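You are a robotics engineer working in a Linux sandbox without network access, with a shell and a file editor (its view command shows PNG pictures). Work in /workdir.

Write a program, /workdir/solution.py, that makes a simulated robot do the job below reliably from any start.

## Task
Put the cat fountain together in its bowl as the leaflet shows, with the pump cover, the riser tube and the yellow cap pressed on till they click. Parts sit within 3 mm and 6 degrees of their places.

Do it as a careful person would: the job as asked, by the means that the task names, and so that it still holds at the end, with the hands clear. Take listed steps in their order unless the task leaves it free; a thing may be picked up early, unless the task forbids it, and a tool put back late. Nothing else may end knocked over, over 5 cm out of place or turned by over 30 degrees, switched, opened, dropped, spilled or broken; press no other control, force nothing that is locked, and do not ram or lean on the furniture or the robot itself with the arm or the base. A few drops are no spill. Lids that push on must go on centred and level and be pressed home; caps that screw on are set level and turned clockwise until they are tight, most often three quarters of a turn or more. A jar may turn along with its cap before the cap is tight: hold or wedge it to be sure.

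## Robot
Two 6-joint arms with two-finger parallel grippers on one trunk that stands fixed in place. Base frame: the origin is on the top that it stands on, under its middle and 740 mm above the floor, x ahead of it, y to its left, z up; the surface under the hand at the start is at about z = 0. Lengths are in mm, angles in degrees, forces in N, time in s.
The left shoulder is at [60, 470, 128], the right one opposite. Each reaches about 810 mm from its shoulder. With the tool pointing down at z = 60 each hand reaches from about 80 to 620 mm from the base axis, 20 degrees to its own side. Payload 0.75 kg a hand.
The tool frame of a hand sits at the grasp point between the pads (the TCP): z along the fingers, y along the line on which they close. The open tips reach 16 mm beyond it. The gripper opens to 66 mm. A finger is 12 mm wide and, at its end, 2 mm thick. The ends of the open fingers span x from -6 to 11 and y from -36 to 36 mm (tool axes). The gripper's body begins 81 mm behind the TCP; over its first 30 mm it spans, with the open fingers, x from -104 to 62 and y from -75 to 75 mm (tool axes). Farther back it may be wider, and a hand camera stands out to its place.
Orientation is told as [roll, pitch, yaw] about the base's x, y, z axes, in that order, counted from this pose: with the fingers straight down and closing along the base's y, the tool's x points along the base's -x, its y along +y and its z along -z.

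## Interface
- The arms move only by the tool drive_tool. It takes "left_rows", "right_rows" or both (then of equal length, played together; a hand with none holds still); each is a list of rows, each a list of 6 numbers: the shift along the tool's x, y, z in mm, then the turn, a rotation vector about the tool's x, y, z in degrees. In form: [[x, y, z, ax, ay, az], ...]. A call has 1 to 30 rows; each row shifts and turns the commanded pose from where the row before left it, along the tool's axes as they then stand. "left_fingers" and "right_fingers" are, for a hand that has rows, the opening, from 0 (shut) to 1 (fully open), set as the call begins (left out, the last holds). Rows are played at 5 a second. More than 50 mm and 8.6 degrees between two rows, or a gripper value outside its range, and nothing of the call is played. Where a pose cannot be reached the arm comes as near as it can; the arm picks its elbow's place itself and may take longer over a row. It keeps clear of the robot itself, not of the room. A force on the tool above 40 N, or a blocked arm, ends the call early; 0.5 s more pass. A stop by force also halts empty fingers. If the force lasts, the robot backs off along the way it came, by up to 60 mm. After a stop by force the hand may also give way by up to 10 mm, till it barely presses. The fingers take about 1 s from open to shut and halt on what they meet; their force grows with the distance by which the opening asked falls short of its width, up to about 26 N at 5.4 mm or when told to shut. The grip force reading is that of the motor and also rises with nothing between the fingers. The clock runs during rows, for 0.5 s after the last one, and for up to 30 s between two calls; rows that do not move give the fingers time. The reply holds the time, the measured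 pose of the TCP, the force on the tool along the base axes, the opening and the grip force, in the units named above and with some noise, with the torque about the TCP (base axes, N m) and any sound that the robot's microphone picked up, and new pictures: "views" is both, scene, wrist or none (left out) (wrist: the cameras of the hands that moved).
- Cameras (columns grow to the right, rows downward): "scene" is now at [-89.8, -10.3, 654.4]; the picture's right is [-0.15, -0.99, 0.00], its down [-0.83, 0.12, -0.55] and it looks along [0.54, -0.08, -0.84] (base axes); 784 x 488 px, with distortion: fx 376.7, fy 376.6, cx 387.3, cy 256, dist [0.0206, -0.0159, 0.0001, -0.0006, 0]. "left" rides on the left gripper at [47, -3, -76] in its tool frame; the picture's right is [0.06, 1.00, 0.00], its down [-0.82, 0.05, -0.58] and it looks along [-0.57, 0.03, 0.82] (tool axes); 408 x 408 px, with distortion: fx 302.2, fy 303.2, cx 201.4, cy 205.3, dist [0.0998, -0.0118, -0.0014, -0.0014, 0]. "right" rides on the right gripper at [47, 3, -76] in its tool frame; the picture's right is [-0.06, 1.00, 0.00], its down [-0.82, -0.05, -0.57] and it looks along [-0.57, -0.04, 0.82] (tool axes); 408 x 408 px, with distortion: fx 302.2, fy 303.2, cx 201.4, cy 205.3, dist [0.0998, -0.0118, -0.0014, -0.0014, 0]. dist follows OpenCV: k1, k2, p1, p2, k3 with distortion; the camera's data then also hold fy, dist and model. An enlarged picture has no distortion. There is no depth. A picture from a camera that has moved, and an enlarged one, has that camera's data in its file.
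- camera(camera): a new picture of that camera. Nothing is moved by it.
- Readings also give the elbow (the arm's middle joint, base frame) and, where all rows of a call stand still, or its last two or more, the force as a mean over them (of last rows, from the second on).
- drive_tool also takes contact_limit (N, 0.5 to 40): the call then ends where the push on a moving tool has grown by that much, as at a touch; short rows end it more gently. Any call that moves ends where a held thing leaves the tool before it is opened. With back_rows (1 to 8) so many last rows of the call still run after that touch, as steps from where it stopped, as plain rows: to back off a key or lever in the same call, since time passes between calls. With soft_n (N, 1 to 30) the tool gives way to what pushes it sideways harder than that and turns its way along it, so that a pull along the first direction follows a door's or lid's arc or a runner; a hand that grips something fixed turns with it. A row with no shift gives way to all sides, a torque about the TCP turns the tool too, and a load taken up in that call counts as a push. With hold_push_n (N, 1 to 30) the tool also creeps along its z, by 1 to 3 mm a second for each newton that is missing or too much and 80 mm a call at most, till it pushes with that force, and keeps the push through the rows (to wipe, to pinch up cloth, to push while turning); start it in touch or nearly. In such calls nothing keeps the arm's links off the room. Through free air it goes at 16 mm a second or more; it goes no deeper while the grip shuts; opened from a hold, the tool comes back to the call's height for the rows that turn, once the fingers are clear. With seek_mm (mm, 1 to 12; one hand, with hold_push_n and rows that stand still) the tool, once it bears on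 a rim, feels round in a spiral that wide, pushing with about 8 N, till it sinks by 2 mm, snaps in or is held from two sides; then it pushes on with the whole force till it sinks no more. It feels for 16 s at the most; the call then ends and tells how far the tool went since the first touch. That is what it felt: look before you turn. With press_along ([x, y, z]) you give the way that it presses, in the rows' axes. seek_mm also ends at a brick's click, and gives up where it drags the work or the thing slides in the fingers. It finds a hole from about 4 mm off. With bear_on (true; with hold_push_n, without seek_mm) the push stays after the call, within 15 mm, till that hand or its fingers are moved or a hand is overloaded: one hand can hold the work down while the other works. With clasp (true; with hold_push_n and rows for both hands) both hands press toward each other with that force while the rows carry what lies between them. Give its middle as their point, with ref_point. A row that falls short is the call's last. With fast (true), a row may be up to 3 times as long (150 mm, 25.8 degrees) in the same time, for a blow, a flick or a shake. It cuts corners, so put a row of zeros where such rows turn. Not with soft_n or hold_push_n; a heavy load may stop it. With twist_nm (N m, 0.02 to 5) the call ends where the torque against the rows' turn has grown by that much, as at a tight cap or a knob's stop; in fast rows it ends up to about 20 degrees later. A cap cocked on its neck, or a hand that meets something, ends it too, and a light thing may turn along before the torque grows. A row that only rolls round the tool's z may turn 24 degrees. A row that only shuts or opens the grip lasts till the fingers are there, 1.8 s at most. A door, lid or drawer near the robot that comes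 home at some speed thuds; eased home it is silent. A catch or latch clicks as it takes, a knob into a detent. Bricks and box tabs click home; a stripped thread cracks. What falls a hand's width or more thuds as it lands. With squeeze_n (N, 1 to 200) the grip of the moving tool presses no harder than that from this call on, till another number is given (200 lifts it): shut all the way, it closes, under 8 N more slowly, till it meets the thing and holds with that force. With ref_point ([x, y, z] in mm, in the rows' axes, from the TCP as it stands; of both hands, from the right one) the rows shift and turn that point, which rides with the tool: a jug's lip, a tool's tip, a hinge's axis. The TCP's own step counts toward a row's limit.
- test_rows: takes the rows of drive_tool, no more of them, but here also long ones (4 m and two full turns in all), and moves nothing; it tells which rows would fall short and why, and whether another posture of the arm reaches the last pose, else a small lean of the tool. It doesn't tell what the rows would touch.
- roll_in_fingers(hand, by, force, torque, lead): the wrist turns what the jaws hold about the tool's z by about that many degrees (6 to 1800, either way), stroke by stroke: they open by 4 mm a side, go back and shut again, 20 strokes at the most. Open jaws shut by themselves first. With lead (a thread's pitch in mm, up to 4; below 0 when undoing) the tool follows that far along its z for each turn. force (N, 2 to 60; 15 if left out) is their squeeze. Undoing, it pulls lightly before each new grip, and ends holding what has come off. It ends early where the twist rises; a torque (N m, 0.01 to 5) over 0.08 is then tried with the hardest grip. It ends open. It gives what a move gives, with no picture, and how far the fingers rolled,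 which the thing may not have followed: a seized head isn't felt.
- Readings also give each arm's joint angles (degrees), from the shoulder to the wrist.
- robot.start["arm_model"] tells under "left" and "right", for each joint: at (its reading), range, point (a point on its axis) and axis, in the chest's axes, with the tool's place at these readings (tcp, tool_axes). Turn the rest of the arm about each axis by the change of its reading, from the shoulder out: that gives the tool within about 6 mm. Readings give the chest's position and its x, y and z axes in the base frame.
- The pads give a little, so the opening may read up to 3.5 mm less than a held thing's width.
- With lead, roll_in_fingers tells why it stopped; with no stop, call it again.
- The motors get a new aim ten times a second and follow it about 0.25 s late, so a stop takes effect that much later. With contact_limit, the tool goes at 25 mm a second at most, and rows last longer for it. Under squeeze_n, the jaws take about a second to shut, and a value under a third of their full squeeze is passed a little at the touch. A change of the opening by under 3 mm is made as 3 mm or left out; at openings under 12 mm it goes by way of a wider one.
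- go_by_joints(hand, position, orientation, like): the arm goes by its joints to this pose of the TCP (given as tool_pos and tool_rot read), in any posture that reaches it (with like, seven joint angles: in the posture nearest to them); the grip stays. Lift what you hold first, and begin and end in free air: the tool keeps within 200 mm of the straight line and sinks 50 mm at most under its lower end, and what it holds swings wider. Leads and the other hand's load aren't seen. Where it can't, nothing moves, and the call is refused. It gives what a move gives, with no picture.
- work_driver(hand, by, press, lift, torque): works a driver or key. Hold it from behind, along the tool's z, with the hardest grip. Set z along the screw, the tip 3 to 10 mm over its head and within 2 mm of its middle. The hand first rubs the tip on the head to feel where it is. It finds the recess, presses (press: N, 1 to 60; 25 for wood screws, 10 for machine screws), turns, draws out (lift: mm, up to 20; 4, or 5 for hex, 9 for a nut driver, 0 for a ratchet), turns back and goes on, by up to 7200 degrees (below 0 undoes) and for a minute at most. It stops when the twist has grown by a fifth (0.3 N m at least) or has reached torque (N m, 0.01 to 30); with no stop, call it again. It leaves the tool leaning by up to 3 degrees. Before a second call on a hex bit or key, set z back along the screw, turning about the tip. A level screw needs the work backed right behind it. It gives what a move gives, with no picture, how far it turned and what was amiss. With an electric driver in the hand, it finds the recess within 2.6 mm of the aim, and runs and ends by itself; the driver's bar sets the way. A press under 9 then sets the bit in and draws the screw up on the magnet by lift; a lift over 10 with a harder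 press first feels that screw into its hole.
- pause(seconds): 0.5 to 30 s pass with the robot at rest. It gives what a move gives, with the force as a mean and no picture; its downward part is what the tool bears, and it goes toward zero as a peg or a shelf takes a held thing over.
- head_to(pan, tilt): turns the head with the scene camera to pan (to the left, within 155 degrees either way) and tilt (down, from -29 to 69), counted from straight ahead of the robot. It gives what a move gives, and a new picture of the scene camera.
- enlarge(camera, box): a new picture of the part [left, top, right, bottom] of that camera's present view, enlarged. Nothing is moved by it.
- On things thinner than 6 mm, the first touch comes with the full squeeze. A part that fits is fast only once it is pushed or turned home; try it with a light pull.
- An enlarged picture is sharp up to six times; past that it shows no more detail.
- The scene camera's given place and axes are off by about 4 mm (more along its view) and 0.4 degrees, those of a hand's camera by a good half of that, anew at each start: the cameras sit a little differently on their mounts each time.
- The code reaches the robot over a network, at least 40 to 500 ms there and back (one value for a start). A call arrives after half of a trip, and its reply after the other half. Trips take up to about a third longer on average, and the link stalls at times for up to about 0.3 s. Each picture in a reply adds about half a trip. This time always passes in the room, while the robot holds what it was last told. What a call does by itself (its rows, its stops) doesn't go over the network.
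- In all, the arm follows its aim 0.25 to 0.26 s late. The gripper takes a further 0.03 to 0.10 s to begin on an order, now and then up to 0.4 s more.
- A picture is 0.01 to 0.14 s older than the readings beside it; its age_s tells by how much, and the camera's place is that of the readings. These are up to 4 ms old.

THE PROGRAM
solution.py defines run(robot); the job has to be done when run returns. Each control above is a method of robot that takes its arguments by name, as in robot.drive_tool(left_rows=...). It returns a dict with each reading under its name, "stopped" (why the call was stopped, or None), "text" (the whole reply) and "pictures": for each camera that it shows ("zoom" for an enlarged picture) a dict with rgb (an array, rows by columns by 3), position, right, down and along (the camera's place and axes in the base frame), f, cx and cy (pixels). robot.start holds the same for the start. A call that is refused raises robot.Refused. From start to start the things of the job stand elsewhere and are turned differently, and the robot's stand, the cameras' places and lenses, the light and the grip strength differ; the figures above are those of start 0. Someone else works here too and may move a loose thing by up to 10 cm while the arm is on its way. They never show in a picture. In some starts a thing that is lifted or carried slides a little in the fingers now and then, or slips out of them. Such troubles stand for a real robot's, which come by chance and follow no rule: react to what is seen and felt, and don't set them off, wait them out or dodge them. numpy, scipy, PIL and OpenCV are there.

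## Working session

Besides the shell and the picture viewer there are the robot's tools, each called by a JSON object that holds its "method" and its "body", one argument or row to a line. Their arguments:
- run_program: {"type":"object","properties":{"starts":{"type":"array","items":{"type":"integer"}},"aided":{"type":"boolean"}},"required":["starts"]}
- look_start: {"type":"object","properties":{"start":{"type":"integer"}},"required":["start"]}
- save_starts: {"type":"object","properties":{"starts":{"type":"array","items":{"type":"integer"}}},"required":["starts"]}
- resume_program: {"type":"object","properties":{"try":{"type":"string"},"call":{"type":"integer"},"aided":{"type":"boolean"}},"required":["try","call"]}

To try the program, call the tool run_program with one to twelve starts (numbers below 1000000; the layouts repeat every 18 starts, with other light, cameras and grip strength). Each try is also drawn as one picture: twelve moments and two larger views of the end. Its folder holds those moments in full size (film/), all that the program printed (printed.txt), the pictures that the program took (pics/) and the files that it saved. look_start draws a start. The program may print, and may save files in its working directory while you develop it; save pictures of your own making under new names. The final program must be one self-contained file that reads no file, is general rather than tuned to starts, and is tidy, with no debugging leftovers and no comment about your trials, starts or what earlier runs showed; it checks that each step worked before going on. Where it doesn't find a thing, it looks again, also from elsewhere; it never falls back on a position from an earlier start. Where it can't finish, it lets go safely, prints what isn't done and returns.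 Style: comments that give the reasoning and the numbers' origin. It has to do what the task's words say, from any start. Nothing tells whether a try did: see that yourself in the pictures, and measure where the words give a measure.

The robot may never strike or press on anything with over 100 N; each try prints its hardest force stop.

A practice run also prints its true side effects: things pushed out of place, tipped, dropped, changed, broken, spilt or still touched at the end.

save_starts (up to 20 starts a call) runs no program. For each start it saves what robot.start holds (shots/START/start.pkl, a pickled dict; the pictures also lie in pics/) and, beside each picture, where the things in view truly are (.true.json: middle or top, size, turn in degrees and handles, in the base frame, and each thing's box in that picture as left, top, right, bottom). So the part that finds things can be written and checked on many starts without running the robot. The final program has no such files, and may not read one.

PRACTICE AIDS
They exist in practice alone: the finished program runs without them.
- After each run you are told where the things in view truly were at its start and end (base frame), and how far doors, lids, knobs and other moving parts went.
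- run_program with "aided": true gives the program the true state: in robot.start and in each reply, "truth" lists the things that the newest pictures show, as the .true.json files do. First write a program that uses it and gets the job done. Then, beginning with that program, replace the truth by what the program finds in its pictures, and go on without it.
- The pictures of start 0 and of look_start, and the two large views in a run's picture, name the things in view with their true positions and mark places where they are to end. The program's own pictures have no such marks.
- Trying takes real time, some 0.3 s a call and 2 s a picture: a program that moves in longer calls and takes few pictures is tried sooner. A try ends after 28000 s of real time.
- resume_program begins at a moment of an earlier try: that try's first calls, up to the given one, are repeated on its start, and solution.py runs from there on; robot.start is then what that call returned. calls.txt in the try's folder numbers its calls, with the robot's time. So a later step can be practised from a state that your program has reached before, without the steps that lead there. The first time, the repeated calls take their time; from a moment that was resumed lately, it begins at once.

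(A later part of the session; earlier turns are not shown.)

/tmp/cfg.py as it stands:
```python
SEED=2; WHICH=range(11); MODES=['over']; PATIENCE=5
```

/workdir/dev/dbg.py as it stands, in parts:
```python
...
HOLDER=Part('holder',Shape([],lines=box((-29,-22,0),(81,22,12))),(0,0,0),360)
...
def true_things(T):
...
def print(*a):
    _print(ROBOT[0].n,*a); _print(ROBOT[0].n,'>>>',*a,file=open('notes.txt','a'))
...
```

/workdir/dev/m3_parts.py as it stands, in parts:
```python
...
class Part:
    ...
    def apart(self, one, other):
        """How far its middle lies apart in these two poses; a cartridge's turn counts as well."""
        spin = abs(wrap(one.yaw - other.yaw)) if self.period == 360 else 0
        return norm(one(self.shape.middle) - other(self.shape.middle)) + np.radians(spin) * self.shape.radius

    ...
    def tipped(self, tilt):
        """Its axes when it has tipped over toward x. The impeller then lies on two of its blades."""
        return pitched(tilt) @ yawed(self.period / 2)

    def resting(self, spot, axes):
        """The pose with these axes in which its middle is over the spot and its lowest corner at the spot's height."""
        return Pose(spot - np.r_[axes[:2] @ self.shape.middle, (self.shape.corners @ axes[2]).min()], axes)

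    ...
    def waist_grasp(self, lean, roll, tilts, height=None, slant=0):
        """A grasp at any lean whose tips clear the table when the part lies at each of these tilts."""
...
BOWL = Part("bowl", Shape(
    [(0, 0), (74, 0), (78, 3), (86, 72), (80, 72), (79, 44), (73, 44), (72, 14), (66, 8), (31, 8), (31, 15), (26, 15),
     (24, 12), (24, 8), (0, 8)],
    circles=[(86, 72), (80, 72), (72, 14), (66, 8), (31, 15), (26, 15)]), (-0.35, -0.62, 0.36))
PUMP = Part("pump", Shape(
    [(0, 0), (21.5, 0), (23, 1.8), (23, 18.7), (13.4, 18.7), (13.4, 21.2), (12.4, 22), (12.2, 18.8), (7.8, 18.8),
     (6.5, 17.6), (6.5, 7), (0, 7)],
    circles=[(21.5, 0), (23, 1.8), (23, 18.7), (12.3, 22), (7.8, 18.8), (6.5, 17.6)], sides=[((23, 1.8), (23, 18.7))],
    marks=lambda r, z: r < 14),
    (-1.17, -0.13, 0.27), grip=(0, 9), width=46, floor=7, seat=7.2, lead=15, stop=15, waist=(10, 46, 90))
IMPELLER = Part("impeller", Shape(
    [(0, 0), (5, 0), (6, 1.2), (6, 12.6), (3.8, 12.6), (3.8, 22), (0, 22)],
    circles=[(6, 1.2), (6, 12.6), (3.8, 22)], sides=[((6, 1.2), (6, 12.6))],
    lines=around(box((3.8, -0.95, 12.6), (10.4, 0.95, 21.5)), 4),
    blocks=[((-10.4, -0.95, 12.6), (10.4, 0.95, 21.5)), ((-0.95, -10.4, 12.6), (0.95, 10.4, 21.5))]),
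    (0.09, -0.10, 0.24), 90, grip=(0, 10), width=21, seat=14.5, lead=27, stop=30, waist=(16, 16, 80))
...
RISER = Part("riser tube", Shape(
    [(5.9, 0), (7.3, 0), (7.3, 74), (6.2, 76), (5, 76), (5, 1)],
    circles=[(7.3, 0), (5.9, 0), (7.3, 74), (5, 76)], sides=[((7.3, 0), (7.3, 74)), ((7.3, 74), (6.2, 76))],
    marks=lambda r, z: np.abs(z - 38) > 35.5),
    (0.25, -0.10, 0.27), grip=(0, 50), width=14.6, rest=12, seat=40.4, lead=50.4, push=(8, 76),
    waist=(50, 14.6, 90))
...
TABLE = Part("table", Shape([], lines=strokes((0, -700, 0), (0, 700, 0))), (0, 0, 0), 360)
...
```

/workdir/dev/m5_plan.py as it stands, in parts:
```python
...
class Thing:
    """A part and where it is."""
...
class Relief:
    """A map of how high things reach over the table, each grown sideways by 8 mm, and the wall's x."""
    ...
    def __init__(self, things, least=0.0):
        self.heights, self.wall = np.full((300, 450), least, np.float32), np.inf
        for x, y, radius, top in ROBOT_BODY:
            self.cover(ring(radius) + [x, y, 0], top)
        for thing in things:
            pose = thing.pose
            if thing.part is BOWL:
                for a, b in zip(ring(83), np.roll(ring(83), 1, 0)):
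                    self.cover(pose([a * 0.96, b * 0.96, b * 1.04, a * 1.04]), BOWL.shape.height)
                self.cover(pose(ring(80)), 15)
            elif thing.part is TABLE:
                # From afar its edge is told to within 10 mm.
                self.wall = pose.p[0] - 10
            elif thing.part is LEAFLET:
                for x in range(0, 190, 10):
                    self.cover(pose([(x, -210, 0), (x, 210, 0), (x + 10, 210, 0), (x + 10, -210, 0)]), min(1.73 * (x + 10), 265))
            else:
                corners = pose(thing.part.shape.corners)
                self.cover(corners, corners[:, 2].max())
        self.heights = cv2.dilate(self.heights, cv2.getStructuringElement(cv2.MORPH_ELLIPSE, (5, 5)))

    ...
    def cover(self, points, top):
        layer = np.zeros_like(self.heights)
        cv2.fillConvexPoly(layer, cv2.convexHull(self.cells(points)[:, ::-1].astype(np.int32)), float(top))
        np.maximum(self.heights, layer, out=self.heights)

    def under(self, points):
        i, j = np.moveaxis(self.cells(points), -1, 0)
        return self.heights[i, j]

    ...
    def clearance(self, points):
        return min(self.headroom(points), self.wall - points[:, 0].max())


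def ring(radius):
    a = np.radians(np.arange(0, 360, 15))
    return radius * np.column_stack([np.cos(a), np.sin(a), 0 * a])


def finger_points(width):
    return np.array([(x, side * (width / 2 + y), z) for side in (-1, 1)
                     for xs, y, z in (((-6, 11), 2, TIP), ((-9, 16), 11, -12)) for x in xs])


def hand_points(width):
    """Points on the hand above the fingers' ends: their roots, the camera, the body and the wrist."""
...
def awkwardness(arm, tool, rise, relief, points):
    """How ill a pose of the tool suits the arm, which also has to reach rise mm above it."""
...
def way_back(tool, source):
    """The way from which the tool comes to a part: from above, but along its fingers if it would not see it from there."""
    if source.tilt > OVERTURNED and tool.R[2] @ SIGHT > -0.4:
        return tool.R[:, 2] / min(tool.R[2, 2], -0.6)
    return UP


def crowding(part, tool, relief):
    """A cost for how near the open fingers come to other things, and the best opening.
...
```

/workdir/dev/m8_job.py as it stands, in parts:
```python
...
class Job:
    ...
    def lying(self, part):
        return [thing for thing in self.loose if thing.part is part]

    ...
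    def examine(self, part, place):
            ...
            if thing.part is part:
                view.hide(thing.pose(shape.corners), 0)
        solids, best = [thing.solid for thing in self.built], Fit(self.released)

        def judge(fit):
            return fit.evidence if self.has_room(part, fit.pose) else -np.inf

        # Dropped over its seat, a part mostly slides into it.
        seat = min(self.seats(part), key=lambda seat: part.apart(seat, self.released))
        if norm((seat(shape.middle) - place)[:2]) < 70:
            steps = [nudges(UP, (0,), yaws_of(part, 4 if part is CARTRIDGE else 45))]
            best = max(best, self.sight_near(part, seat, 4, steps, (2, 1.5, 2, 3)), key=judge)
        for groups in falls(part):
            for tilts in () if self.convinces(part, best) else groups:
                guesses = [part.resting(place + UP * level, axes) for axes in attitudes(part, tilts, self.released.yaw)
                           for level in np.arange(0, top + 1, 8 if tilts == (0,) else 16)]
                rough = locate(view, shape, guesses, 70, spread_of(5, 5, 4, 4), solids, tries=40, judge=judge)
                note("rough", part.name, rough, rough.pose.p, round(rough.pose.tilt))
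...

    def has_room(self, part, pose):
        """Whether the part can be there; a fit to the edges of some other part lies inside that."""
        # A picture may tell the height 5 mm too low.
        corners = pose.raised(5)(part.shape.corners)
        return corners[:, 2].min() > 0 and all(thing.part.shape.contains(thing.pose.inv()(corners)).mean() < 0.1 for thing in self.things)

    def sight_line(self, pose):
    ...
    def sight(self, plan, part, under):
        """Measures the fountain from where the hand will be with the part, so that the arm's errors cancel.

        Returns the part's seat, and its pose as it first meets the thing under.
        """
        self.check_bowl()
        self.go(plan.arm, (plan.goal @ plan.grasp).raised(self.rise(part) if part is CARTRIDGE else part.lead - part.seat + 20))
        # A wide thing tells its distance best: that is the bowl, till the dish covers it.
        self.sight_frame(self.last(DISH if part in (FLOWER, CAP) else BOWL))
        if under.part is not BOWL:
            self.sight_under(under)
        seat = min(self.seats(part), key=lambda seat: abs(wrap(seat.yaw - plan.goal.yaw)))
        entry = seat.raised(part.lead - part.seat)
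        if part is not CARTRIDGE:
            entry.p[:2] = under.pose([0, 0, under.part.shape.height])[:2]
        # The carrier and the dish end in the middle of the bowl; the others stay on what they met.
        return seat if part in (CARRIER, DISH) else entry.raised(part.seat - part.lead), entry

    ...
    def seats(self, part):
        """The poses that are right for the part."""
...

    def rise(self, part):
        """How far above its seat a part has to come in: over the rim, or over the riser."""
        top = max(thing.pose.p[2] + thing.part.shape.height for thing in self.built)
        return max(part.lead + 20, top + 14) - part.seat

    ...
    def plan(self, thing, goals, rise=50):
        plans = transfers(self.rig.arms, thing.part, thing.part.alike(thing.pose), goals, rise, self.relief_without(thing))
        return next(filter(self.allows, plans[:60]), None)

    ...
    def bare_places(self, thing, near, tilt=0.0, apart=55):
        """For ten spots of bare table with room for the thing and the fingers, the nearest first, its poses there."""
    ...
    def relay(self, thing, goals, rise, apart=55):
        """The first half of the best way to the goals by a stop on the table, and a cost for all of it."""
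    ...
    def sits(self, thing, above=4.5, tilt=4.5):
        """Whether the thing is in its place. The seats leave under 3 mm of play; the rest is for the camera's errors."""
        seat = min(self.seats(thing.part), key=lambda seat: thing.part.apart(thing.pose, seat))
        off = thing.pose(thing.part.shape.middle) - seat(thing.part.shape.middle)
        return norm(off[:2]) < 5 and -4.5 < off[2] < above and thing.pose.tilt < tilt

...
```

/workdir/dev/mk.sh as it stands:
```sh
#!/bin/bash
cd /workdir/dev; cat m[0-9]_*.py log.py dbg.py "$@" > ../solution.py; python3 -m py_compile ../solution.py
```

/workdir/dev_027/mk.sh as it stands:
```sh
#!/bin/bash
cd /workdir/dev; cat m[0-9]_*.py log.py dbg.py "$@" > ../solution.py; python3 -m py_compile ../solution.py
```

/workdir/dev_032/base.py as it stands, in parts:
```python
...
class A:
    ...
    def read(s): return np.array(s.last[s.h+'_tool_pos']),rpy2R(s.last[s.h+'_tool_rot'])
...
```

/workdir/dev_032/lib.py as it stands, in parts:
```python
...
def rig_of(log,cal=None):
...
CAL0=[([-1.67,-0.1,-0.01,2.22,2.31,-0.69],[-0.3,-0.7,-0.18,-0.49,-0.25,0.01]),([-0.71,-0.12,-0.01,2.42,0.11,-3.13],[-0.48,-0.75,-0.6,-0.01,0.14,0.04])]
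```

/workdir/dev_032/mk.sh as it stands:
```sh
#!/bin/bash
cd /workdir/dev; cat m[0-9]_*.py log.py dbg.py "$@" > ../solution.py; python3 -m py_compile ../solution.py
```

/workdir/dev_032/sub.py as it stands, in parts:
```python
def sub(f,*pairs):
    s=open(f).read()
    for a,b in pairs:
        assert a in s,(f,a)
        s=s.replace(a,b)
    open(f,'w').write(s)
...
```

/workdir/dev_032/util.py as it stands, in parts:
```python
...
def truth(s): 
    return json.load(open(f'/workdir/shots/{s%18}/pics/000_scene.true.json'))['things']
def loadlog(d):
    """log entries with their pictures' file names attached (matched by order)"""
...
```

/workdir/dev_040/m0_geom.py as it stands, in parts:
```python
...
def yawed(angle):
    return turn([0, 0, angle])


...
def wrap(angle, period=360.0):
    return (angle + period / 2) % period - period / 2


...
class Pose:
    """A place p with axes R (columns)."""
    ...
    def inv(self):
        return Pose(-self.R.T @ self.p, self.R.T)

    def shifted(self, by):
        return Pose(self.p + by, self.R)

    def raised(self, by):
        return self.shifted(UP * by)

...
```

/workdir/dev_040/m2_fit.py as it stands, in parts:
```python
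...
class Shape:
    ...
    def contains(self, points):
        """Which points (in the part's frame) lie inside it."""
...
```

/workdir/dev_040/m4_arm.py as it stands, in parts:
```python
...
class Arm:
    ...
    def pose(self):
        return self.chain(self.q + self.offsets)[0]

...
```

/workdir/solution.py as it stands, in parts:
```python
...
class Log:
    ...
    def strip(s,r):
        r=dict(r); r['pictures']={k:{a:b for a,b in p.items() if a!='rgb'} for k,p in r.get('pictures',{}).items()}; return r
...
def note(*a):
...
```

```bash
cd /workdir/runs; awk '$1>=110 && $1<=137' 048_start1/notes.txt | grep -v confirm | cut -c1-110; echo; awk '$1>=114 && $1<=420' 048_start2/notes.txt | grep -vE 'confirm|rough|rim |leaflet'| cut -c1-120; echo;  awk '$1>=643 && $1<=717 || $1>=845 && $1<=860' 048_start2/notes.txt | grep -vE 'leaflet'| cut -c1-110
```

```text
110 >>> DROP impeller over [269.   8. 105.] 63 -> [(288.0, 25.0, 16.0, 80, 125.0)]
110 >>> Trouble: injected
116 rim 0.89/164 d[ 0.2 0.1 -0. 0. 0. -0. ]
117 rim 0.93/278 d[-0.2 -0.1 0. -0. 0. 0. ]
118 leaflet 0.90/104 d[0. 0. 0. 0. 0. 0.] [527.6 -76.7 -0.7] -2
134 examine impeller 0.23/310 d[ 2.9 -1.2 2.2 0.2 1.9 4.2]
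134 rough impeller 0.35/128 d[0. 0. 0. 0. 0. 0.] [292.4 24.9 4. ] 2
135 examine impeller 0.27/282 d[ 2.1 0.1 -0.1 2.2 -3.4 -0.6]
135 rough impeller 0.61/117 d[0. 0. 0. 0. 0. 0.] [277.5 15.9 16. ] 80
136 examine impeller 0.64/320 d[ 0.7 -0.1 -2.2 0.5 -1. -0.7]
136 rough impeller 0.39/99 d[0. 0. 0. 0. 0. 0.] [289.8 27.9 34.4] 180
137 examine impeller 0.27/224 d[ 0.1 0.4 -7.6 -4.9 -0.3 -5.1]
137 FOUND 0.64 [285.9 23.4 15.9] 79
137 >>> Trouble: the impeller is overturned and cannot be stood up

114 >>> DROP impeller over [236. -47.  97.] 1 -> [(242.0, 6.0, 16.0, 80, -155.0)]
114 >>> Trouble: injected
138 examine impeller 0.18/327 d[ 0.8 -0.6 1.2 -2.1 -2.7 -1.5]
139 examine impeller 0.60/277 d[ 0.3 2.9 -7.3 -3.3 -0.1 -1.7]
140 examine impeller 0.43/261 d[-0.4 -0.6 -1.2 2.3 -3.8 -6. ]
141 examine impeller 0.20/312 d[ 0.3 1.2 -2.1 0.8 -0.1 -0.5]
142 examine impeller 0.43/207 d[ 0.3 0. 2.6 -4.3 0.1 -6.8]
143 examine impeller 0.47/285 d[ 0.6 2. -5. -7.3 9.6 3.8]
152 examine impeller 0.32/297 d[-0.8 -0.2 -0.7 1.8 1.6 -0.4]
153 examine impeller 0.37/247 d[ 0.3 -7.2 2. 1.5 4.6 3.9]
154 examine impeller 0.37/247 d[-1.2 -0.7 -1.2 3.8 -3.5 7.8]
155 examine impeller 0.35/285 d[-1. -2.7 -2.3 1. 0.4 -0.6]
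156 examine impeller 0.33/268 d[ 1.1 0. -2. 2. -3.3 4.8]
157 examine impeller 0.35/278 d[-2.2 1.3 -0.9 -2.7 -3.4 -6.3]
163 examine impeller 0.30/312 d[-0.6 -1.1 2.7 2.5 -1.4 1.8]
164 examine impeller 0.27/261 d[-1.4 -2.3 7.5 6.7 1.2 -0.1]
165 examine impeller 0.27/317 d[ 2. 2.2 -7. 3.5 0.6 1.1]
166 examine impeller 0.37/363 d[-1.6 -1.4 6.7 0. 6.7 2.2]
166 FOUND 0.6 [241.6 7.7 15.8] 79
166 TURN right 43 95 80 [ 217.2 -386.1 5.7]
171 pick impeller 0.63/217 d[ 0. -0.5 0.4 -0.1 -0.1 0.1]
173 pick impeller 0.65/316 d[ 0.2 -0.3 -0.4 -0.3 -0. -0.2]
179 grip [0.4 1.2 1.4] 16.2 21
181 hold impeller 0.63/202 d[ -1.2 0.5 -0.9 3.5 5.3 -11.2]
183 >>> Trouble: the right arm was stopped: stopped in row 18 (right hand): the held thing left the tool; the commanded 
207 examine impeller 0.42/295 d[ 0.8 1.5 -1.3 0.4 -2.7 -4. ]
208 examine impeller 0.22/331 d[ 1.1 1.4 -1.5 -2.2 2.2 0.8]
209 examine impeller 0.17/356 d[ 0.6 0.7 -1.5 -0.6 -0.4 0.5]
210 examine impeller 0.25/280 d[ 4. 1.6 -4.2 1.1 1.8 3.7]
211 examine impeller 0.44/364 d[-0.5 -0.2 2.6 3.7 -2.9 -1.4]
217 examine impeller 0.13/357 d[-0.7 0.1 -0.3 0.3 3. -0.3]
218 examine impeller 0.37/261 d[-1.6 -1.1 11.8 4.2 -0.6 2.2]
219 examine impeller 0.26/284 d[-0.5 -0.6 -0.1 2.5 1.1 5.4]
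220 examine impeller 0.50/226 d[-0.6 0.1 1.4 -1.7 0.2 -7.5]
221 examine impeller 0.34/260 d[-0.5 -0.1 3.7 -0.8 4.9 -3.6]
222 examine impeller 0.50/199 d[-0.8 0.5 0.3 -3.3 -6.1 -5. ]
223 examine impeller 0.29/273 d[-0.2 -0.1 2.3 -4.7 -5.5 4.4]
231 examine impeller 0.34/256 d[-1.6 -1. 0.2 -5.1 -0.4 -5.4]
232 examine impeller 0.39/243 d[ 0.9 -6.7 2.5 0.9 0.1 -0.7]
233 examine impeller 0.38/246 d[ 0.9 6.7 -2.2 4.9 -0. 0.5]
234 examine impeller 0.39/258 d[ 0.4 -0.3 -1. -3.4 2.1 -3.8]
235 examine impeller 0.41/246 d[-0.5 -7.2 -0.1 -2.8 2.7 -2.8]
236 examine impeller 0.30/274 d[ 2.7 1.4 -0. -0.6 1.1 0.1]
242 examine impeller 0.35/288 d[-0.1 0.4 0.9 2.3 0.4 -1.1]
243 examine impeller 0.25/369 d[ 0.3 -4. 1.2 -1.7 1.1 -2.5]
244 examine impeller 0.30/329 d[-1.1 -1.2 1.7 2.3 2.5 -4.5]
245 examine impeller 0.26/321 d[-0.9 1.5 0. 2.3 6.3 -5. ]
245 FOUND 0.44 [ 272.5 -276.9 14. ] 77
315 >>> Trouble: the impeller is nowhere to be seen
335 examine impeller 0.62/343 d[ 2.9 2.6 -5.8 -4.4 -7.2 -7.1]
336 examine impeller 0.25/298 d[-2.3 -2. 6.4 4. -1.5 4.7]
337 examine impeller 0.23/315 d[-0.8 3.2 -4.6 1.5 4.7 5. ]
338 examine impeller 0.30/306 d[ 5.1 7.2 -6.1 1. -4.4 5.5]
339 examine impeller 0.40/364 d[-1.5 0.1 2.5 6.7 9. 5. ]
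345 examine impeller 0.16/351 d[ 0.1 -1.1 2.2 -2.3 -0.3 -0.3]
346 examine impeller 0.39/251 d[-1.3 -0.5 6. 2.4 3.4 -6.8]
347 examine impeller 0.26/286 d[-1.4 -1.7 4.8 -1.4 3.8 2.9]
348 examine impeller 0.52/196 d[-0.2 0.1 0.5 3.3 -2.1 -3.5]
349 examine impeller 0.32/316 d[ 0.2 0.5 -1.8 -0.7 -0.2 1. ]
350 examine impeller 0.51/198 d[-0.2 0.5 -0.3 -4. -5.5 -1. ]
351 examine impeller 0.25/295 d[-0. 0.2 0.1 0.3 4.1 -0.6]
359 examine impeller 0.37/294 d[ 3.2 4.1 -1.9 -3.9 -0.9 3.6]
360 examine impeller 0.34/231 d[-0.2 -1.6 -0.2 4.8 0.5 -5.2]
361 examine impeller 0.38/247 d[-3.2 3.3 1.2 -2.8 -1.7 -7.1]
362 examine impeller 0.40/290 d[ 1.5 -0. -2.4 -4.2 0.5 7. ]
363 examine impeller 0.36/258 d[-0.1 0.3 0.9 -3.6 4. -4.6]
364 examine impeller 0.34/300 d[ 0.3 1.1 0.8 0.8 0.2 -0.8]
370 examine impeller 0.35/246 d[-0.9 -1.4 3.9 3.7 -1.4 -0. ]
371 examine impeller 0.26/325 d[-0.7 -1.1 3.6 2.6 -1.4 -3.2]
372 examine impeller 0.30/261 d[-0.5 -0.2 2.3 -0. -4.5 3.8]
373 examine impeller 0.33/326 d[-1.6 -1.6 6.8 -0.7 7.2 6. ]
373 FOUND 0.62 [ 272.5 -276.8 14. ] 77
373 TURN right 29 39 0 [ 400. -435.7 0. ]
378 pick impeller 0.63/259 d[ 0.2 -0.9 -1.3 0.3 0.1 0.3]
380 pick impeller 0.58/374 d[ 0.4 -0.2 0.4 0.2 0. 0.1]
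391 grip [ 0.3 -1.1 -0.7] 15.1 21
393 hold impeller 0.48/242 d[ 2. -1.1 1. -0.1 -0.3 -2.3]
398 hold impeller 0.48/219 d[ 0.6 0.8 -0.2 2. -0.4 0.2]
402 PLAN impeller right 1 0
408 sight bowl 0.84/358 d[ 0.2 0.1 0.2 -0. -0. 0. ]
409 sight pump 0.64/411 d[ 0.1 -0. 0.1 -0.2 -0.2 0. ]
413 pick impeller 0.56/244 d[-0.2 0.5 1.8 0.3 -0.6 -0.3]
415 pick impeller 0.57/324 d[ 0.3 -0.2 -0.5 0.1 -0.9 -0. ]
420 grip [ 0.4 -0.2 -0.6] 19.9 21

643 >>> DROP filter carrier over [234. -45. 153.] 2 -> [(235.0, -47.0, 55.0, 0, 106.0)]
643 >>> Trouble: injected
649 rim 0.73/164 d[ 0.2 0.3 0. 0. -0. -0. ]
650 rim 0.75/274 d[-0.2 -0.3 0. 0. -0. -0. ]
653 confirm drinking dish 0.77/398 d[0. 0. 0. 0. 0. 0.] [ 267.6 -250.8 0.4] 30
654 confirm filter cartridge 0.64/226 d[0. 0. 0. 0. 0. 0.] [436.5 332.3 -1.7] 42
655 confirm filter cartridge 0.68/221 d[0. 0. 0. 0. 0. 0.] [ 287.5 -500.3 -4.5] -31
656 confirm flower 0.90/234 d[0. 0. 0. 0. 0. 0.] [ 135.5 -303.9 -0.3] -5
657 confirm yellow cap 0.89/128 d[0. 0. 0. 0. 0. 0.] [165.2 296.3 -0.1] 0
663 examine filter carrier 0.11/659 d[ 0.3 0.6 -0.6 0.1 -0.8 -0.6]
663 rough filter carrier 0.44/545 d[0. 0. 0. 0. 0. 0.] [232.7 -45.6 71.5] 4
664 examine filter carrier 0.37/627 d[-0. 0.2 0.5 -0.9 -1.6 -0.1]
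664 rough filter carrier 0.51/481 d[0. 0. 0. 0. 0. 0.] [239.1 -45.8 51.3] 13
665 examine filter carrier 0.42/591 d[-0.2 0.2 0.2 -0.3 -0.6 0.1]
665 rough filter carrier 0.40/469 d[0. 0. 0. 0. 0. 0.] [238.8 -45.7 61. ] 38
666 examine filter carrier 0.34/563 d[-0.1 -0.7 0.5 0.3 1. 0.4]
670 FOUND 0.42 [236.7 -44.2 62.2] 14
674 confirm filter carrier 0.29/386 d[0. 0. 0. 0. 0. 0.] [624.7 191.7 2.9] 36
683 confirm filter carrier 0.13/468 d[0. 0. 0. 0. 0. 0.] [ 691.8 -520.4 -2.7] 92
696 confirm filter carrier 0.17/344 d[0. 0. 0. 0. 0. 0.] [ 547.6 -293.9 3.1] 18
701 confirm filter carrier 0.24/472 d[0. 0. 0. 0. 0. 0.] [686.9 473.9 0.9] 90
702 confirm filter carrier 0.23/460 d[0. 0. 0. 0. 0. 0.] [692.9 532.6 -4.7] 90
706 confirm filter carrier 0.28/462 d[0. 0. 0. 0. 0. 0.] [546.2 93.9 -10.1] 176
713 confirm filter carrier 0.28/334 d[0. 0. 0. 0. 0. 0.] [524.9 72.3 2.8] 152
717 confirm filter carrier 0.17/466 d[0. 0. 0. 0. 0. 0.] [519. 597.7 -0.6] 87
717 >>> Trouble: the filter carrier is nowhere to be seen
846 hold filter carrier 0.60/195 d[ 0.9 2. 5.3 9.8 -4.1 -1.3]
856 lined up [ 0.4 0.8 -3.4 -0.5 0.2 -0. ]
857 down 62.4 [-1.3 0.1 65.7 0.5 -0.2 -0.1] [-0.4 -1.6 -1. ]
858 >>> Trouble: the right arm was stopped: stopped in row 11 (right hand): the force on the tool passed its l
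```

```bash
cd /workdir/dev; cat > x10.py <<'EOF'
from lib import *
import lib,time,sys,collections
exec(open('dbg.py').read().split('_print=print')[0]); lib.note=lambda *a:None
log=loadlog('009_start0'); rig=rig_of(log,CAL0); Job.allows=lambda s,p:True
def setup(s):
    job=Job.__new__(Job); job.rig=rig; T=true_things(truth(s))
    job.built=[t for t in T if t.part is BOWL]; job.loose=[t for t in T if t.part not in (BOWL,HOLDER,PUMP,IMPELLER)]+[Thing(TABLE,Pose([730,0,0]))]; job.holder=job.lying(RISER)[0].pose.p
    job.built.append(Thing(PUMP,job.seats(PUMP)[0])); return job
if __name__=='__main__':
  rng=np.random.default_rng(0)
  for s in (1,2,5,14):
    job=setup(s); row=[]
    for r in (42,50,57,57,57):
        a=rng.uniform(0,360); spot=job.built[0].pose.p+yawed(a)@[r,0,8]
        t=Thing(IMPELLER,IMPELLER.resting(spot,yawed(a+rng.choice([90,-90,0,180])+rng.uniform(-20,20))@IMPELLER.tipped(80))); job.loose.append(t); t0=time.time()
        goals=sum(job.bare_places(t,t.pose.p*[1,1,0],0,110)[:6],[])
        p=job.plan(t,goals); how='direct'
        if not p: p=job.relay(t,goals[::2],50,130)[1]; how='relay'
        row.append('%d@%d %s %s %.0fs'%(r,a,how,p and (p.arm.hand[0],round(p.cost),round(180-(p.source@p.grasp).tilt),p.opening),time.time()-t0)); job.loose.remove(t)
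    print(s,' | '.join(row),flush=True)
EOF
python3 x10.py
```

```text
1 42@229 relay ('r', 26, 15, 30) 6s | 50@5 relay ('r', 44, 18, 30) 6s | 57@328 relay None 6s | 57@195 relay None 6s | 57@293 relay None 6s
2 42@12 relay ('r', 35, 18, 43) 6s | 50@63 relay ('l', 39, 18, 43) 6s | 57@107 relay ('r', 24, 15, 30) 6s | 57@10 relay None 5s | 57@232 relay ('l', 72, 18, 30) 5s
5 42@138 relay ('r', 36, 18, 43) 6s | 50@246 relay ('r', 15, 8, 43) 5s | 57@247 relay None 5s | 57@259 relay ('r', 74, 18, 30) 5s | 57@111 relay None 5s
14 42@336 relay ('r', 41, 18, 43) 5s | 50@205 relay None 6s | 57@121 relay None 6s | 57@320 relay None 5s | 57@30 relay None 5s
```

```bash
cd /workdir/dev; grep -c "TABLE" m[0-9]_*.py; cat > x11.py <<'EOF'
from x10 import *
job=setup(1); part=IMPELLER
for r,a,h in ((57,328,90),(57,195,90),(57,293,-90),(57,30,0),(57,120,180)):
    spot=job.built[0].pose.p+yawed(a)@[r,0,8]
    src=part.resting(spot,yawed(a+h)@part.tipped(80)); relief=Relief(job.things); C=collections.Counter(); best=[]
    for slant in (0,18,-18,28,-28):
      for roll in range(0,360,30):
        tool=src@part.waist_grasp(80,roll,(80,80),11,slant); hand=hand_points(31)
        room=relief.clearance(tool(hand)); crowd=crowding(part,tool,relief)
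        pts=tool(finger_points(30)); ov=np.maximum(relief.under(pts)-pts[:,2]-8,0).sum()
        back=way_back(tool,src)
        aw=[max(awkwardness(arm,tool.shifted(back*b),70-b,relief,hand) for b in (0,70)) for arm in rig.arms]
        C[abs(slant),room>=3,crowd[0]<np.inf,min(aw)<np.inf]+=1
        if room>=3: best.append((slant,roll,round(room),round(ov),np.round(aw).tolist()))
    print(r,a,h,best)
EOF
python3 x11.py
```

```text
m0_geom.py:0
m2_fit.py:0
m3_parts.py:1
m4_arm.py:0
m5_plan.py:1
m6_cal.py:0
m7_survey.py:3
m8_job.py:1
57 328 90 []
57 195 90 [(-18, 270, 14, 49, [16.0, 19.0])]
57 293 -90 [(-18, 90, 14, 98, [16.0, 11.0])]
57 30 0 [(-18, 0, 14, 0, [11.0, 19.0])]
57 120 180 [(-18, 180, 6, 49, [18.0, inf])]
```

```bash
cd /workdir/dev; cat > /tmp/ed.py <<'EOF'
from sub import *
sub('m5_plan.py',
('''                for a, b in zip(ring(83), np.roll(ring(83), 1, 0)):
                    self.cover(pose([a * 0.96, b * 0.96, b * 1.04, a * 1.04]), BOWL.shape.height)
''','''                # Just the rim's outer edge: grown by 8 mm it takes in the wall, and leaves room to work beside it.
                for a, b in zip(ring(86), np.roll(ring(86), 1, 0)):
                    self.cover(pose([a, b]), BOWL.shape.height)
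'''))
sub('m8_job.py',
('''            return fit.evidence if self.has_room(part, fit.pose) else -np.inf
''','''            return fit.evidence if self.has_room(Thing(part, fit.pose)) else -np.inf
'''),
('''        seat = min(self.seats(part), key=lambda seat: part.apart(seat, self.released))
''','''        seat = self.seat_like(part, self.released)
'''),
('''    def has_room(self, part, pose):
        """Whether the part can be there; a fit to the edges of some other part lies inside that."""
        # A picture may tell the height 5 mm too low.
        corners = pose.raised(5)(part.shape.corners)
        return corners[:, 2].min() > 0 and all(thing.part.shape.contains(thing.pose.inv()(corners)).mean() < 0.1 for thing in self.things)
''','''    def has_room(self, thing):
        """Whether the thing can be there; a fit to the edges of some other part lies inside that."""
        # A picture may tell the height 5 mm too low.
        corners = thing.pose.raised(5)(thing.part.shape.corners)
        inside = max(other.part.shape.contains(other.pose.inv()(corners)).mean() for other in self.things)
        return self.sits(thing, 9, 8) or corners[:, 2].min() > 0 and inside < 0.1
'''),
('''        seat = min(self.seats(part), key=lambda seat: abs(wrap(seat.yaw - plan.goal.yaw)))
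''','''        seat = self.seat_like(part, plan.goal)
'''),
('''        seat = min(self.seats(thing.part), key=lambda seat: thing.part.apart(thing.pose, seat))
''','''        seat = self.seat_like(thing.part, thing.pose)
'''),
('''    def rise(self, part):''','''    def seat_like(self, part, pose):
        """Of the part's seats, the one that is turned most like this pose."""
        return min(self.seats(part), key=lambda seat: abs(wrap(seat.yaw - pose.yaw)))

    def rise(self, part):'''))
EOF
PYTHONPATH=. python3 /tmp/ed.py; python3 x10.py
```

```text
1 42@229 relay ('r', 7, 8, 43) 5s | 50@5 relay ('r', 35, 18, 43) 5s | 57@328 relay ('r', 38, 18, 43) 5s | 57@195 relay ('l', 45, 25, 30) 5s | 57@293 relay ('l', 41, 18, 30) 5s
2 42@12 relay ('r', 22, 0, 30) 5s | 50@63 relay ('l', 39, 18, 43) 5s | 57@107 relay ('r', 6, 8, 43) 5s | 57@10 relay ('r', 36, 18, 43) 5s | 57@232 relay ('l', 41, 18, 43) 5s
5 42@138 relay ('r', 23, 0, 30) 5s | 50@246 relay ('r', 15, 8, 43) 5s | 57@247 relay ('r', 47, 18, 30) 5s | 57@259 relay ('r', 43, 18, 43) 5s | 57@111 relay ('r', 41, 18, 30) 5s
14 42@336 relay ('r', 36, 18, 43) 5s | 50@205 relay ('r', 40, 18, 43) 5s | 57@121 relay ('r', 39, 18, 43) 5s | 57@320 relay ('r', 40, 18, 43) 5s | 57@30 relay ('r', 43, 18, 30) 5s
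```

```bash
cd /workdir/dev; echo "SEED=2; WHICH=[0,1,5]; MODES=['over']; PATIENCE=5" > /tmp/cfg.py; ./mk.sh e30.py /tmp/cfg.py
```

```text
(no output)
```

{"method": "run_program", "body": {
  "starts": [1,2],
  "aided": true
}}

```text
start 1: the program ran to its end; ended at 1081 s after 568 calls; force stops 0; side effects: none; picture: runs/049_start1/film.png
truly, at the start (base frame, mm): fountain bowl middle [331.0, -12.0, 36.0], turned -88.0 degrees; fountain pump middle [64.0, -137.0, 11.0], turned -38.0 degrees; impeller middle [195.0, 31.0, 11.0], turned -134.0 degrees; foam sleeve middle [2.0, 129.0, 13.0], turned -44.0 degrees; filter carrier middle [365.0, 180.0, 11.0], turned 86.0 degrees; filter cartridge middle [440.0, -404.0, 10.0], turned -58.0 degrees; filter cartridge middle [370.0, 385.0, 10.0], turned -73.0 degrees; drinking dish middle [365.0, -205.0, 11.0], turned -90.0 degrees; fountain flower middle [83.0, -333.0, 9.0], turned 150.0 degrees; pump cover middle [194.0, -211.0, 12.0], turned 69.0 degrees; riser tube middle [220.0, 264.0, 50.0], turned -80.0 degrees; bubbler cap middle [275.0, 443.0, 8.0], turned 27.0 degrees; drying holder middle [224.0, 238.0, 14.0], turned -80.0 degrees; leaflet middle [626.0, -78.0, 133.0], turned -91.0 degrees
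truly, at the end (base frame, mm): fountain bowl middle [331.0, -12.0, 36.0], turned -88.0 degrees; filter carrier middle [330.0, -13.0, 55.0], turned 120.0 degrees; drinking dish middle [330.0, -13.0, 77.0], turned -61.0 degrees; fountain flower middle [331.0, -13.0, 97.0], turned 119.0 degrees; riser tube middle [331.0, -13.0, 78.0], turned -81.0 degrees; bubbler cap middle [331.0, -13.0, 116.0], turned -13.0 degrees; drying holder middle [224.0, 239.0, 14.0], turned -81.0 degrees
46 Trouble: the pump is not where it was
88 DROP pump over [329. -15.  96.] 2 -> [(332.0, -12.0, 19.0, 0, -14.0)]
88 Trouble: injected
137 DROP impeller over [329. -13.  95.] 1 -> [(332.0, -12.0, 25.0, 0, 151.0)]
137 Trouble: injected
314 DROP filter carrier over [329. -13. 153.] 0 -> [(332.0, -13.0, 55.0, 0, 120.0)]
314 Trouble: injected
568 The fountain is put together.
peak MB 328 cpu s 100

start 2: the program ran to its end; ended at 1073 s after 653 calls; force stops 0; side effects: none; picture: runs/049_start2/film.png
truly, at the start (base frame, mm): fountain bowl middle [236.0, -47.0, 36.0], turned -101.0 degrees; fountain pump middle [84.0, -200.0, 11.0], turned 50.0 degrees; impeller middle [381.0, -60.0, 11.0], turned 6.0 degrees; foam sleeve middle [35.0, 212.0, 13.0], turned -106.0 degrees; filter carrier middle [320.0, 158.0, 11.0], turned 175.0 degrees; filter cartridge middle [320.0, -517.0, 10.0], turned -121.0 degrees; filter cartridge middle [459.0, 356.0, 10.0], turned -48.0 degrees; drinking dish middle [269.0, -252.0, 11.0], turned -90.0 degrees; fountain flower middle [137.0, -306.0, 9.0], turned 175.0 degrees; pump cover middle [25.0, -287.0, 12.0], turned 172.0 degrees; riser tube middle [174.0, 176.0, 50.0], turned -80.0 degrees; bubbler cap middle [162.0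, 294.0, 8.0], turned 108.0 degrees; leaflet middle [556.0, -117.0, 133.0], turned -93.0 degrees; drying holder middle [179.0, 150.0, 14.0], turned -80.0 degrees
truly, at the end (base frame, mm): fountain bowl middle [236.0, -47.0, 36.0], turned -101.0 degrees; filter carrier middle [237.0, -46.0, 55.0], turned 105.0 degrees; filter cartridge middle [201.0, -56.0, 57.0], turned 105.0 degrees; drinking dish middle [236.0, -46.0, 77.0], turned -75.0 degrees; fountain flower middle [236.0, -46.0, 97.0], turned -164.0 degrees; riser tube middle [236.0, -47.0, 78.0], turned -85.0 degrees; bubbler cap middle [236.0, -47.0, 116.0], turned 93.0 degrees; drying holder middle [180.0, 151.0, 14.0], turned -80.0 degrees
61 DROP pump over [195. -74. 101.] 49 -> [(197.0, -74.0, 23.0, 11, 21.0)]
61 Trouble: injected
206 DROP impeller over [235. -44.  97.] 2 -> [(235.0, -47.0, 25.0, 0, -24.0)]
206 Trouble: injected
429 DROP filter carrier over [236. -45. 151.] 0 -> [(236.0, -47.0, 55.0, 0, 105.0)]
429 Trouble: injected
653 The fountain is put together.
peak MB 315 cpu s 142
```

```bash
cd /workdir/dev; cat > head.txt <<'EOF'
"""Puts the cat fountain together in its bowl, in the order of its leaflet.

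Everything is found by fitting the parts' edges to pictures. The scene camera finds the things on the
table. The arms' readings are some degrees off, so each arm is then calibrated on pictures of the bowl.
For each part the hand's camera measures the seat, the part on the table and the part in the fingers;
the part is lined up and lowered, and a picture shows whether it sits. The pump cover, the riser tube
and the cap are pressed with the fingertips till their click is heard.

Whenever a check fails (a part was moved, has slipped out or does not go in) the hand is freed, the
table is surveyed again, and the step is begun anew from what is seen.
"""

EOF
cat > final.py <<'EOF'
# builds the final solution.py: sources without notes
import glob,re,ast,builtins
text=open('/workdir/dev/head.txt').read()+'\n\n\n'.join(open(f).read().strip('\n') for f in sorted(glob.glob('/workdir/dev/m[0-9]_*.py')))+'\n'
lines=[l.rstrip() for l in text.split('\n') if not re.match(r'\s*(if [^:]*: )?note\(',l)]
text='\n'.join(lines)
assert 'note(' not in text
open('/workdir/solution.py','w').write(text); tree=ast.parse(text)
for k,l in enumerate(lines):
    if len(l)>120: print('long',k+1,len(l),l.strip()[:70])
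# unused names
loads={n.id for n in ast.walk(tree) if isinstance(n,ast.Name) and isinstance(n.ctx,ast.Load)}|{n.attr for n in ast.walk(tree) if isinstance(n,ast.Attribute) and isinstance(n.ctx,ast.Load)}
for n in ast.walk(tree):
    if isinstance(n,(ast.FunctionDef,ast.ClassDef)) and n.name not in loads and not n.name.startswith('__') and n.name!='run': print('unused def',n.name)
    if isinstance(n,ast.Attribute) and isinstance(n.ctx,ast.Store) and n.attr not in loads: print('unused attr',n.attr)
    if isinstance(n,ast.FunctionDef):
        L={m.id for m in ast.walk(n) if isinstance(m,ast.Name) and isinstance(m.ctx,ast.Load)}
        S={m.id for m in ast.walk(n) if isinstance(m,ast.Name) and isinstance(m.ctx,ast.Store)}|{a.arg for a in n.args.args}
        if S-L-{'_','self'}: print('unused in',n.name,S-L-{'_','self'})
for n in tree.body:
    if isinstance(n,ast.Assign):
        for m in ast.walk(n):
            if isinstance(m,ast.Name) and isinstance(m.ctx,ast.Store) and m.id not in loads: print('unused',m.id)
defined={n.id for n in ast.walk(tree) if isinstance(n,ast.Name) and isinstance(n.ctx,ast.Store)}|{n.name for n in ast.walk(tree) if isinstance(n,(ast.FunctionDef,ast.ClassDef,ast.ExceptHandler))}|{a.arg for n in ast.walk(tree) if isinstance(n,ast.arguments) for a in n.args+[x for x in (n.vararg,n.kwarg) if x]}|{(a.asname or a.name) for n in ast.walk(tree) if isinstance(n,(ast.Import,ast.ImportFrom)) for a in n.names}
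print('undefined',{n.id for n in ast.walk(tree) if isinstance(n,ast.Name)}-defined-set(dir(builtins)))
print(len(lines),'lines')
EOF
python3 final.py | cut -c1-100 | awk '/^long/{n++; if($3>132) print; next} {print} END{print n" long"}'
```

```text
long 202 139 self._edge_maps[shrink, border] = np.pad(self._edge_maps[shrink], ((0,
long 503 133 return [(0.5 * abs(lean) + 2.0 * self.hollow * max(0, abs(lean) - 15) 
long 725 134 links = [np.vstack([a + cube, b + cube]) for a, b in ((shoulder - [130
long 1196 138 return np.stack(np.meshgrid(np.arange(-60, x - margin, step), np.arang
long 1743 135 good = [pose for stop in costs if costs[stop] < min(costs.values()) + 
unused in sight_bowl {'arm'}
undefined {'speed'}
2002 lines
36 long
```

```bash
cd /workdir/dev; awk 'length>120 && !/note\(/ {print FILENAME": "$0}' m[0-9]_*.py
```

```text
m2_fit.py:             self._edge_maps[shrink, border] = np.pad(self._edge_maps[shrink], ((0, 0), (border,) * 2, (border,) * 2), constant_values=0.03)
m2_fit.py:                     add_line(np.array([r0 * np.cos(a), r0 * np.sin(a), z0]), np.array([r1 * np.cos(a), r1 * np.sin(a), z1]))
m2_fit.py: def locate(view, shape, guesses, span, spread, others=(), level=True, tries=4, expected=None, judge=lambda fit: fit.merit):
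m2_fit.py:         for merit, shift in best_shifts(view, shape, guess, span, others if span < 50 else (), max(2, tries // len(guesses))):
m3_parts.py:         """The tool's poses in the part's frame for bringing it from source to goal, with their costs, the best first."""
m3_parts.py:         return [(0.5 * abs(lean) + 2.0 * self.hollow * max(0, abs(lean) - 15) + 0.05 * abs(wrap(angle, 90)), self.grasp(angle, lean))
m3_parts.py:                 for lean in (0, 5, -5, 10, -10, 15, -15, 20, -20, 25, -25, 30, -30, 35, -35, 40) for angle in self.grip_turns]
m3_parts.py:         return Pose([self.grip[0], 0, tips + depth * axes[2, 2] ** 2], axes) @ Pose([-PAD, 0, depth * -axes[2, 2] - TIP])
m3_parts.py:     [], lines=strokes((0, -210, 3), (153, -210, 265), (153, 210, 265), (0, 210, 3), (0, -210, 3))), (0.14, -0.11, 0.26), 360)
m4_arm.py:         axes = np.array([self.side * UP, waist[:, 1], waist[:, 1], self.side * fore[:, 2], rolled[:, 1], self.side * hand[:, 2]])
m4_arm.py:         return Pose(np.mean([m.p for m in self.mounts], 0), Rotation.from_matrix([m.R for m in self.mounts]).mean().as_matrix())
m4_arm.py:         links = [np.vstack([a + cube, b + cube]) for a, b in ((shoulder - [130, 0, 80], shoulder), (shoulder, elbow), (elbow, wrist))]
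m4_arm.py:             if reply["stopped"] or "out of reach" in reply["text"] and norm(self.read_pose(reply).p - self.command.p) > 15:
m4_arm.py:         for at in np.interp(shares - 0.3 * np.sin(2 * np.pi * shares) / (2 * np.pi), times / times[-1], range(len(poses))):
m4_arm.py:         rows = rows_through(self.command, *(self.chain(self.aim(self.solve(goal) - self.offsets, 0.0))[0] for goal in goals))
m5_plan.py: ROBOT_BODY = ((0, 0, 50, 12), (0, 0, 28, 500), (60, 470, 92, 60), (60, 470, 42, 170), (60, -470, 92, 60), (60, -470, 42, 170))
m5_plan.py:                     self.cover(pose([(x, -210, 0), (x, 210, 0), (x + 10, 210, 0), (x + 10, -210, 0)]), min(1.73 * (x + 10), 265))
m5_plan.py:         return np.clip(np.round((points[..., :2] - self.CORNER) / self.CELL).astype(np.int32), 0, np.array(self.heights.shape) - 1)
m5_plan.py:     return np.vstack([shape.corners] + [(x, y, 0) for x in grid for y in grid if cv2.pointPolygonTest(hull, (x, y), False) > 0])
m5_plan.py:     """The way from which the tool comes to a part: from above, but along its fingers if it would not see it from there."""
m5_plan.py:             last, goal = min(((awkwardness(arm, goal @ grasp, rise, relief, hand), goal) for goal in goals), key=lambda c: c[0])
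m6_cal.py:     x = least_squares(lambda x: np.r_[misses(x).ravel(), (x - start) / allowed], start, loss="soft_l1", x_scale=allowed).x
m6_cal.py:     guesses = [Pose(place + middle + along * d, turn([a, b, 0])) @ Pose(-middle) for a in tilts for b in tilts for d in depths]
m7_survey.py:     return np.stack(np.meshgrid(np.arange(-60, x - margin, step), np.arange(y - half, y + half, step), [0.0], indexing="ij"), -1)[:, :, 0]
m7_survey.py:     guesses = [pose.raised(up) @ Pose(-shape.middle) for pose in turned(place @ Pose(shape.middle), angles) for up in (-4, 0, 4)]
m7_survey.py:     return locate(view, shape, guesses, 10 + 0.15 * shape.radius, spread_of(5, 3, 0.3, 5 if part.period else 0.01), others, tries=8)
m8_job.py:     yaws = yaw + np.arange(0, min(part.period, 90) or 1, np.clip(170 / part.shape.radius, 5, 15)) - min(part.period, 90) / 2
m8_job.py:         top = max([0] + [thing.pose(thing.part.shape.corners)[:, 2].max() for thing in self.things if thing.part is not LEAFLET
m8_job.py:                          and norm((thing.pose(thing.part.shape.middle) - place)[:2]) < 50 + shape.radius + thing.part.shape.radius])
m8_job.py:         under.pose = self.remeasure(under, spread_of(1.5, 0.4, 2 if part is RISER else 0.5, 2 if part.period else 0.01), 4, steps)
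m8_job.py:         self.go(plan.arm, (plan.goal @ plan.grasp).raised(self.rise(part) if part is CARTRIDGE else part.lead - part.seat + 20))
m8_job.py:         plans = transfers(self.rig.arms, thing.part, thing.part.alike(thing.pose), goals, rise, self.relief_without(thing))
m8_job.py:         return [[thing.part.resting(spot, yawed(way) @ thing.part.tipped(tilt)) for way in range(0, 360, 15)] for spot in chosen]
m8_job.py:             good = [pose for stop in costs if costs[stop] < min(costs.values()) + 6 for pose in part.alike(stop)[:1 if tilt else None]]
m8_job.py:         """Rights an overturned part by quarter turns: the hand takes it leaning one way and sets it down leaning the other."""
m8_job.py:         """Whether the thing is in its place. The seats leave under 3 mm of play; the rest is for the camera's errors."""
```

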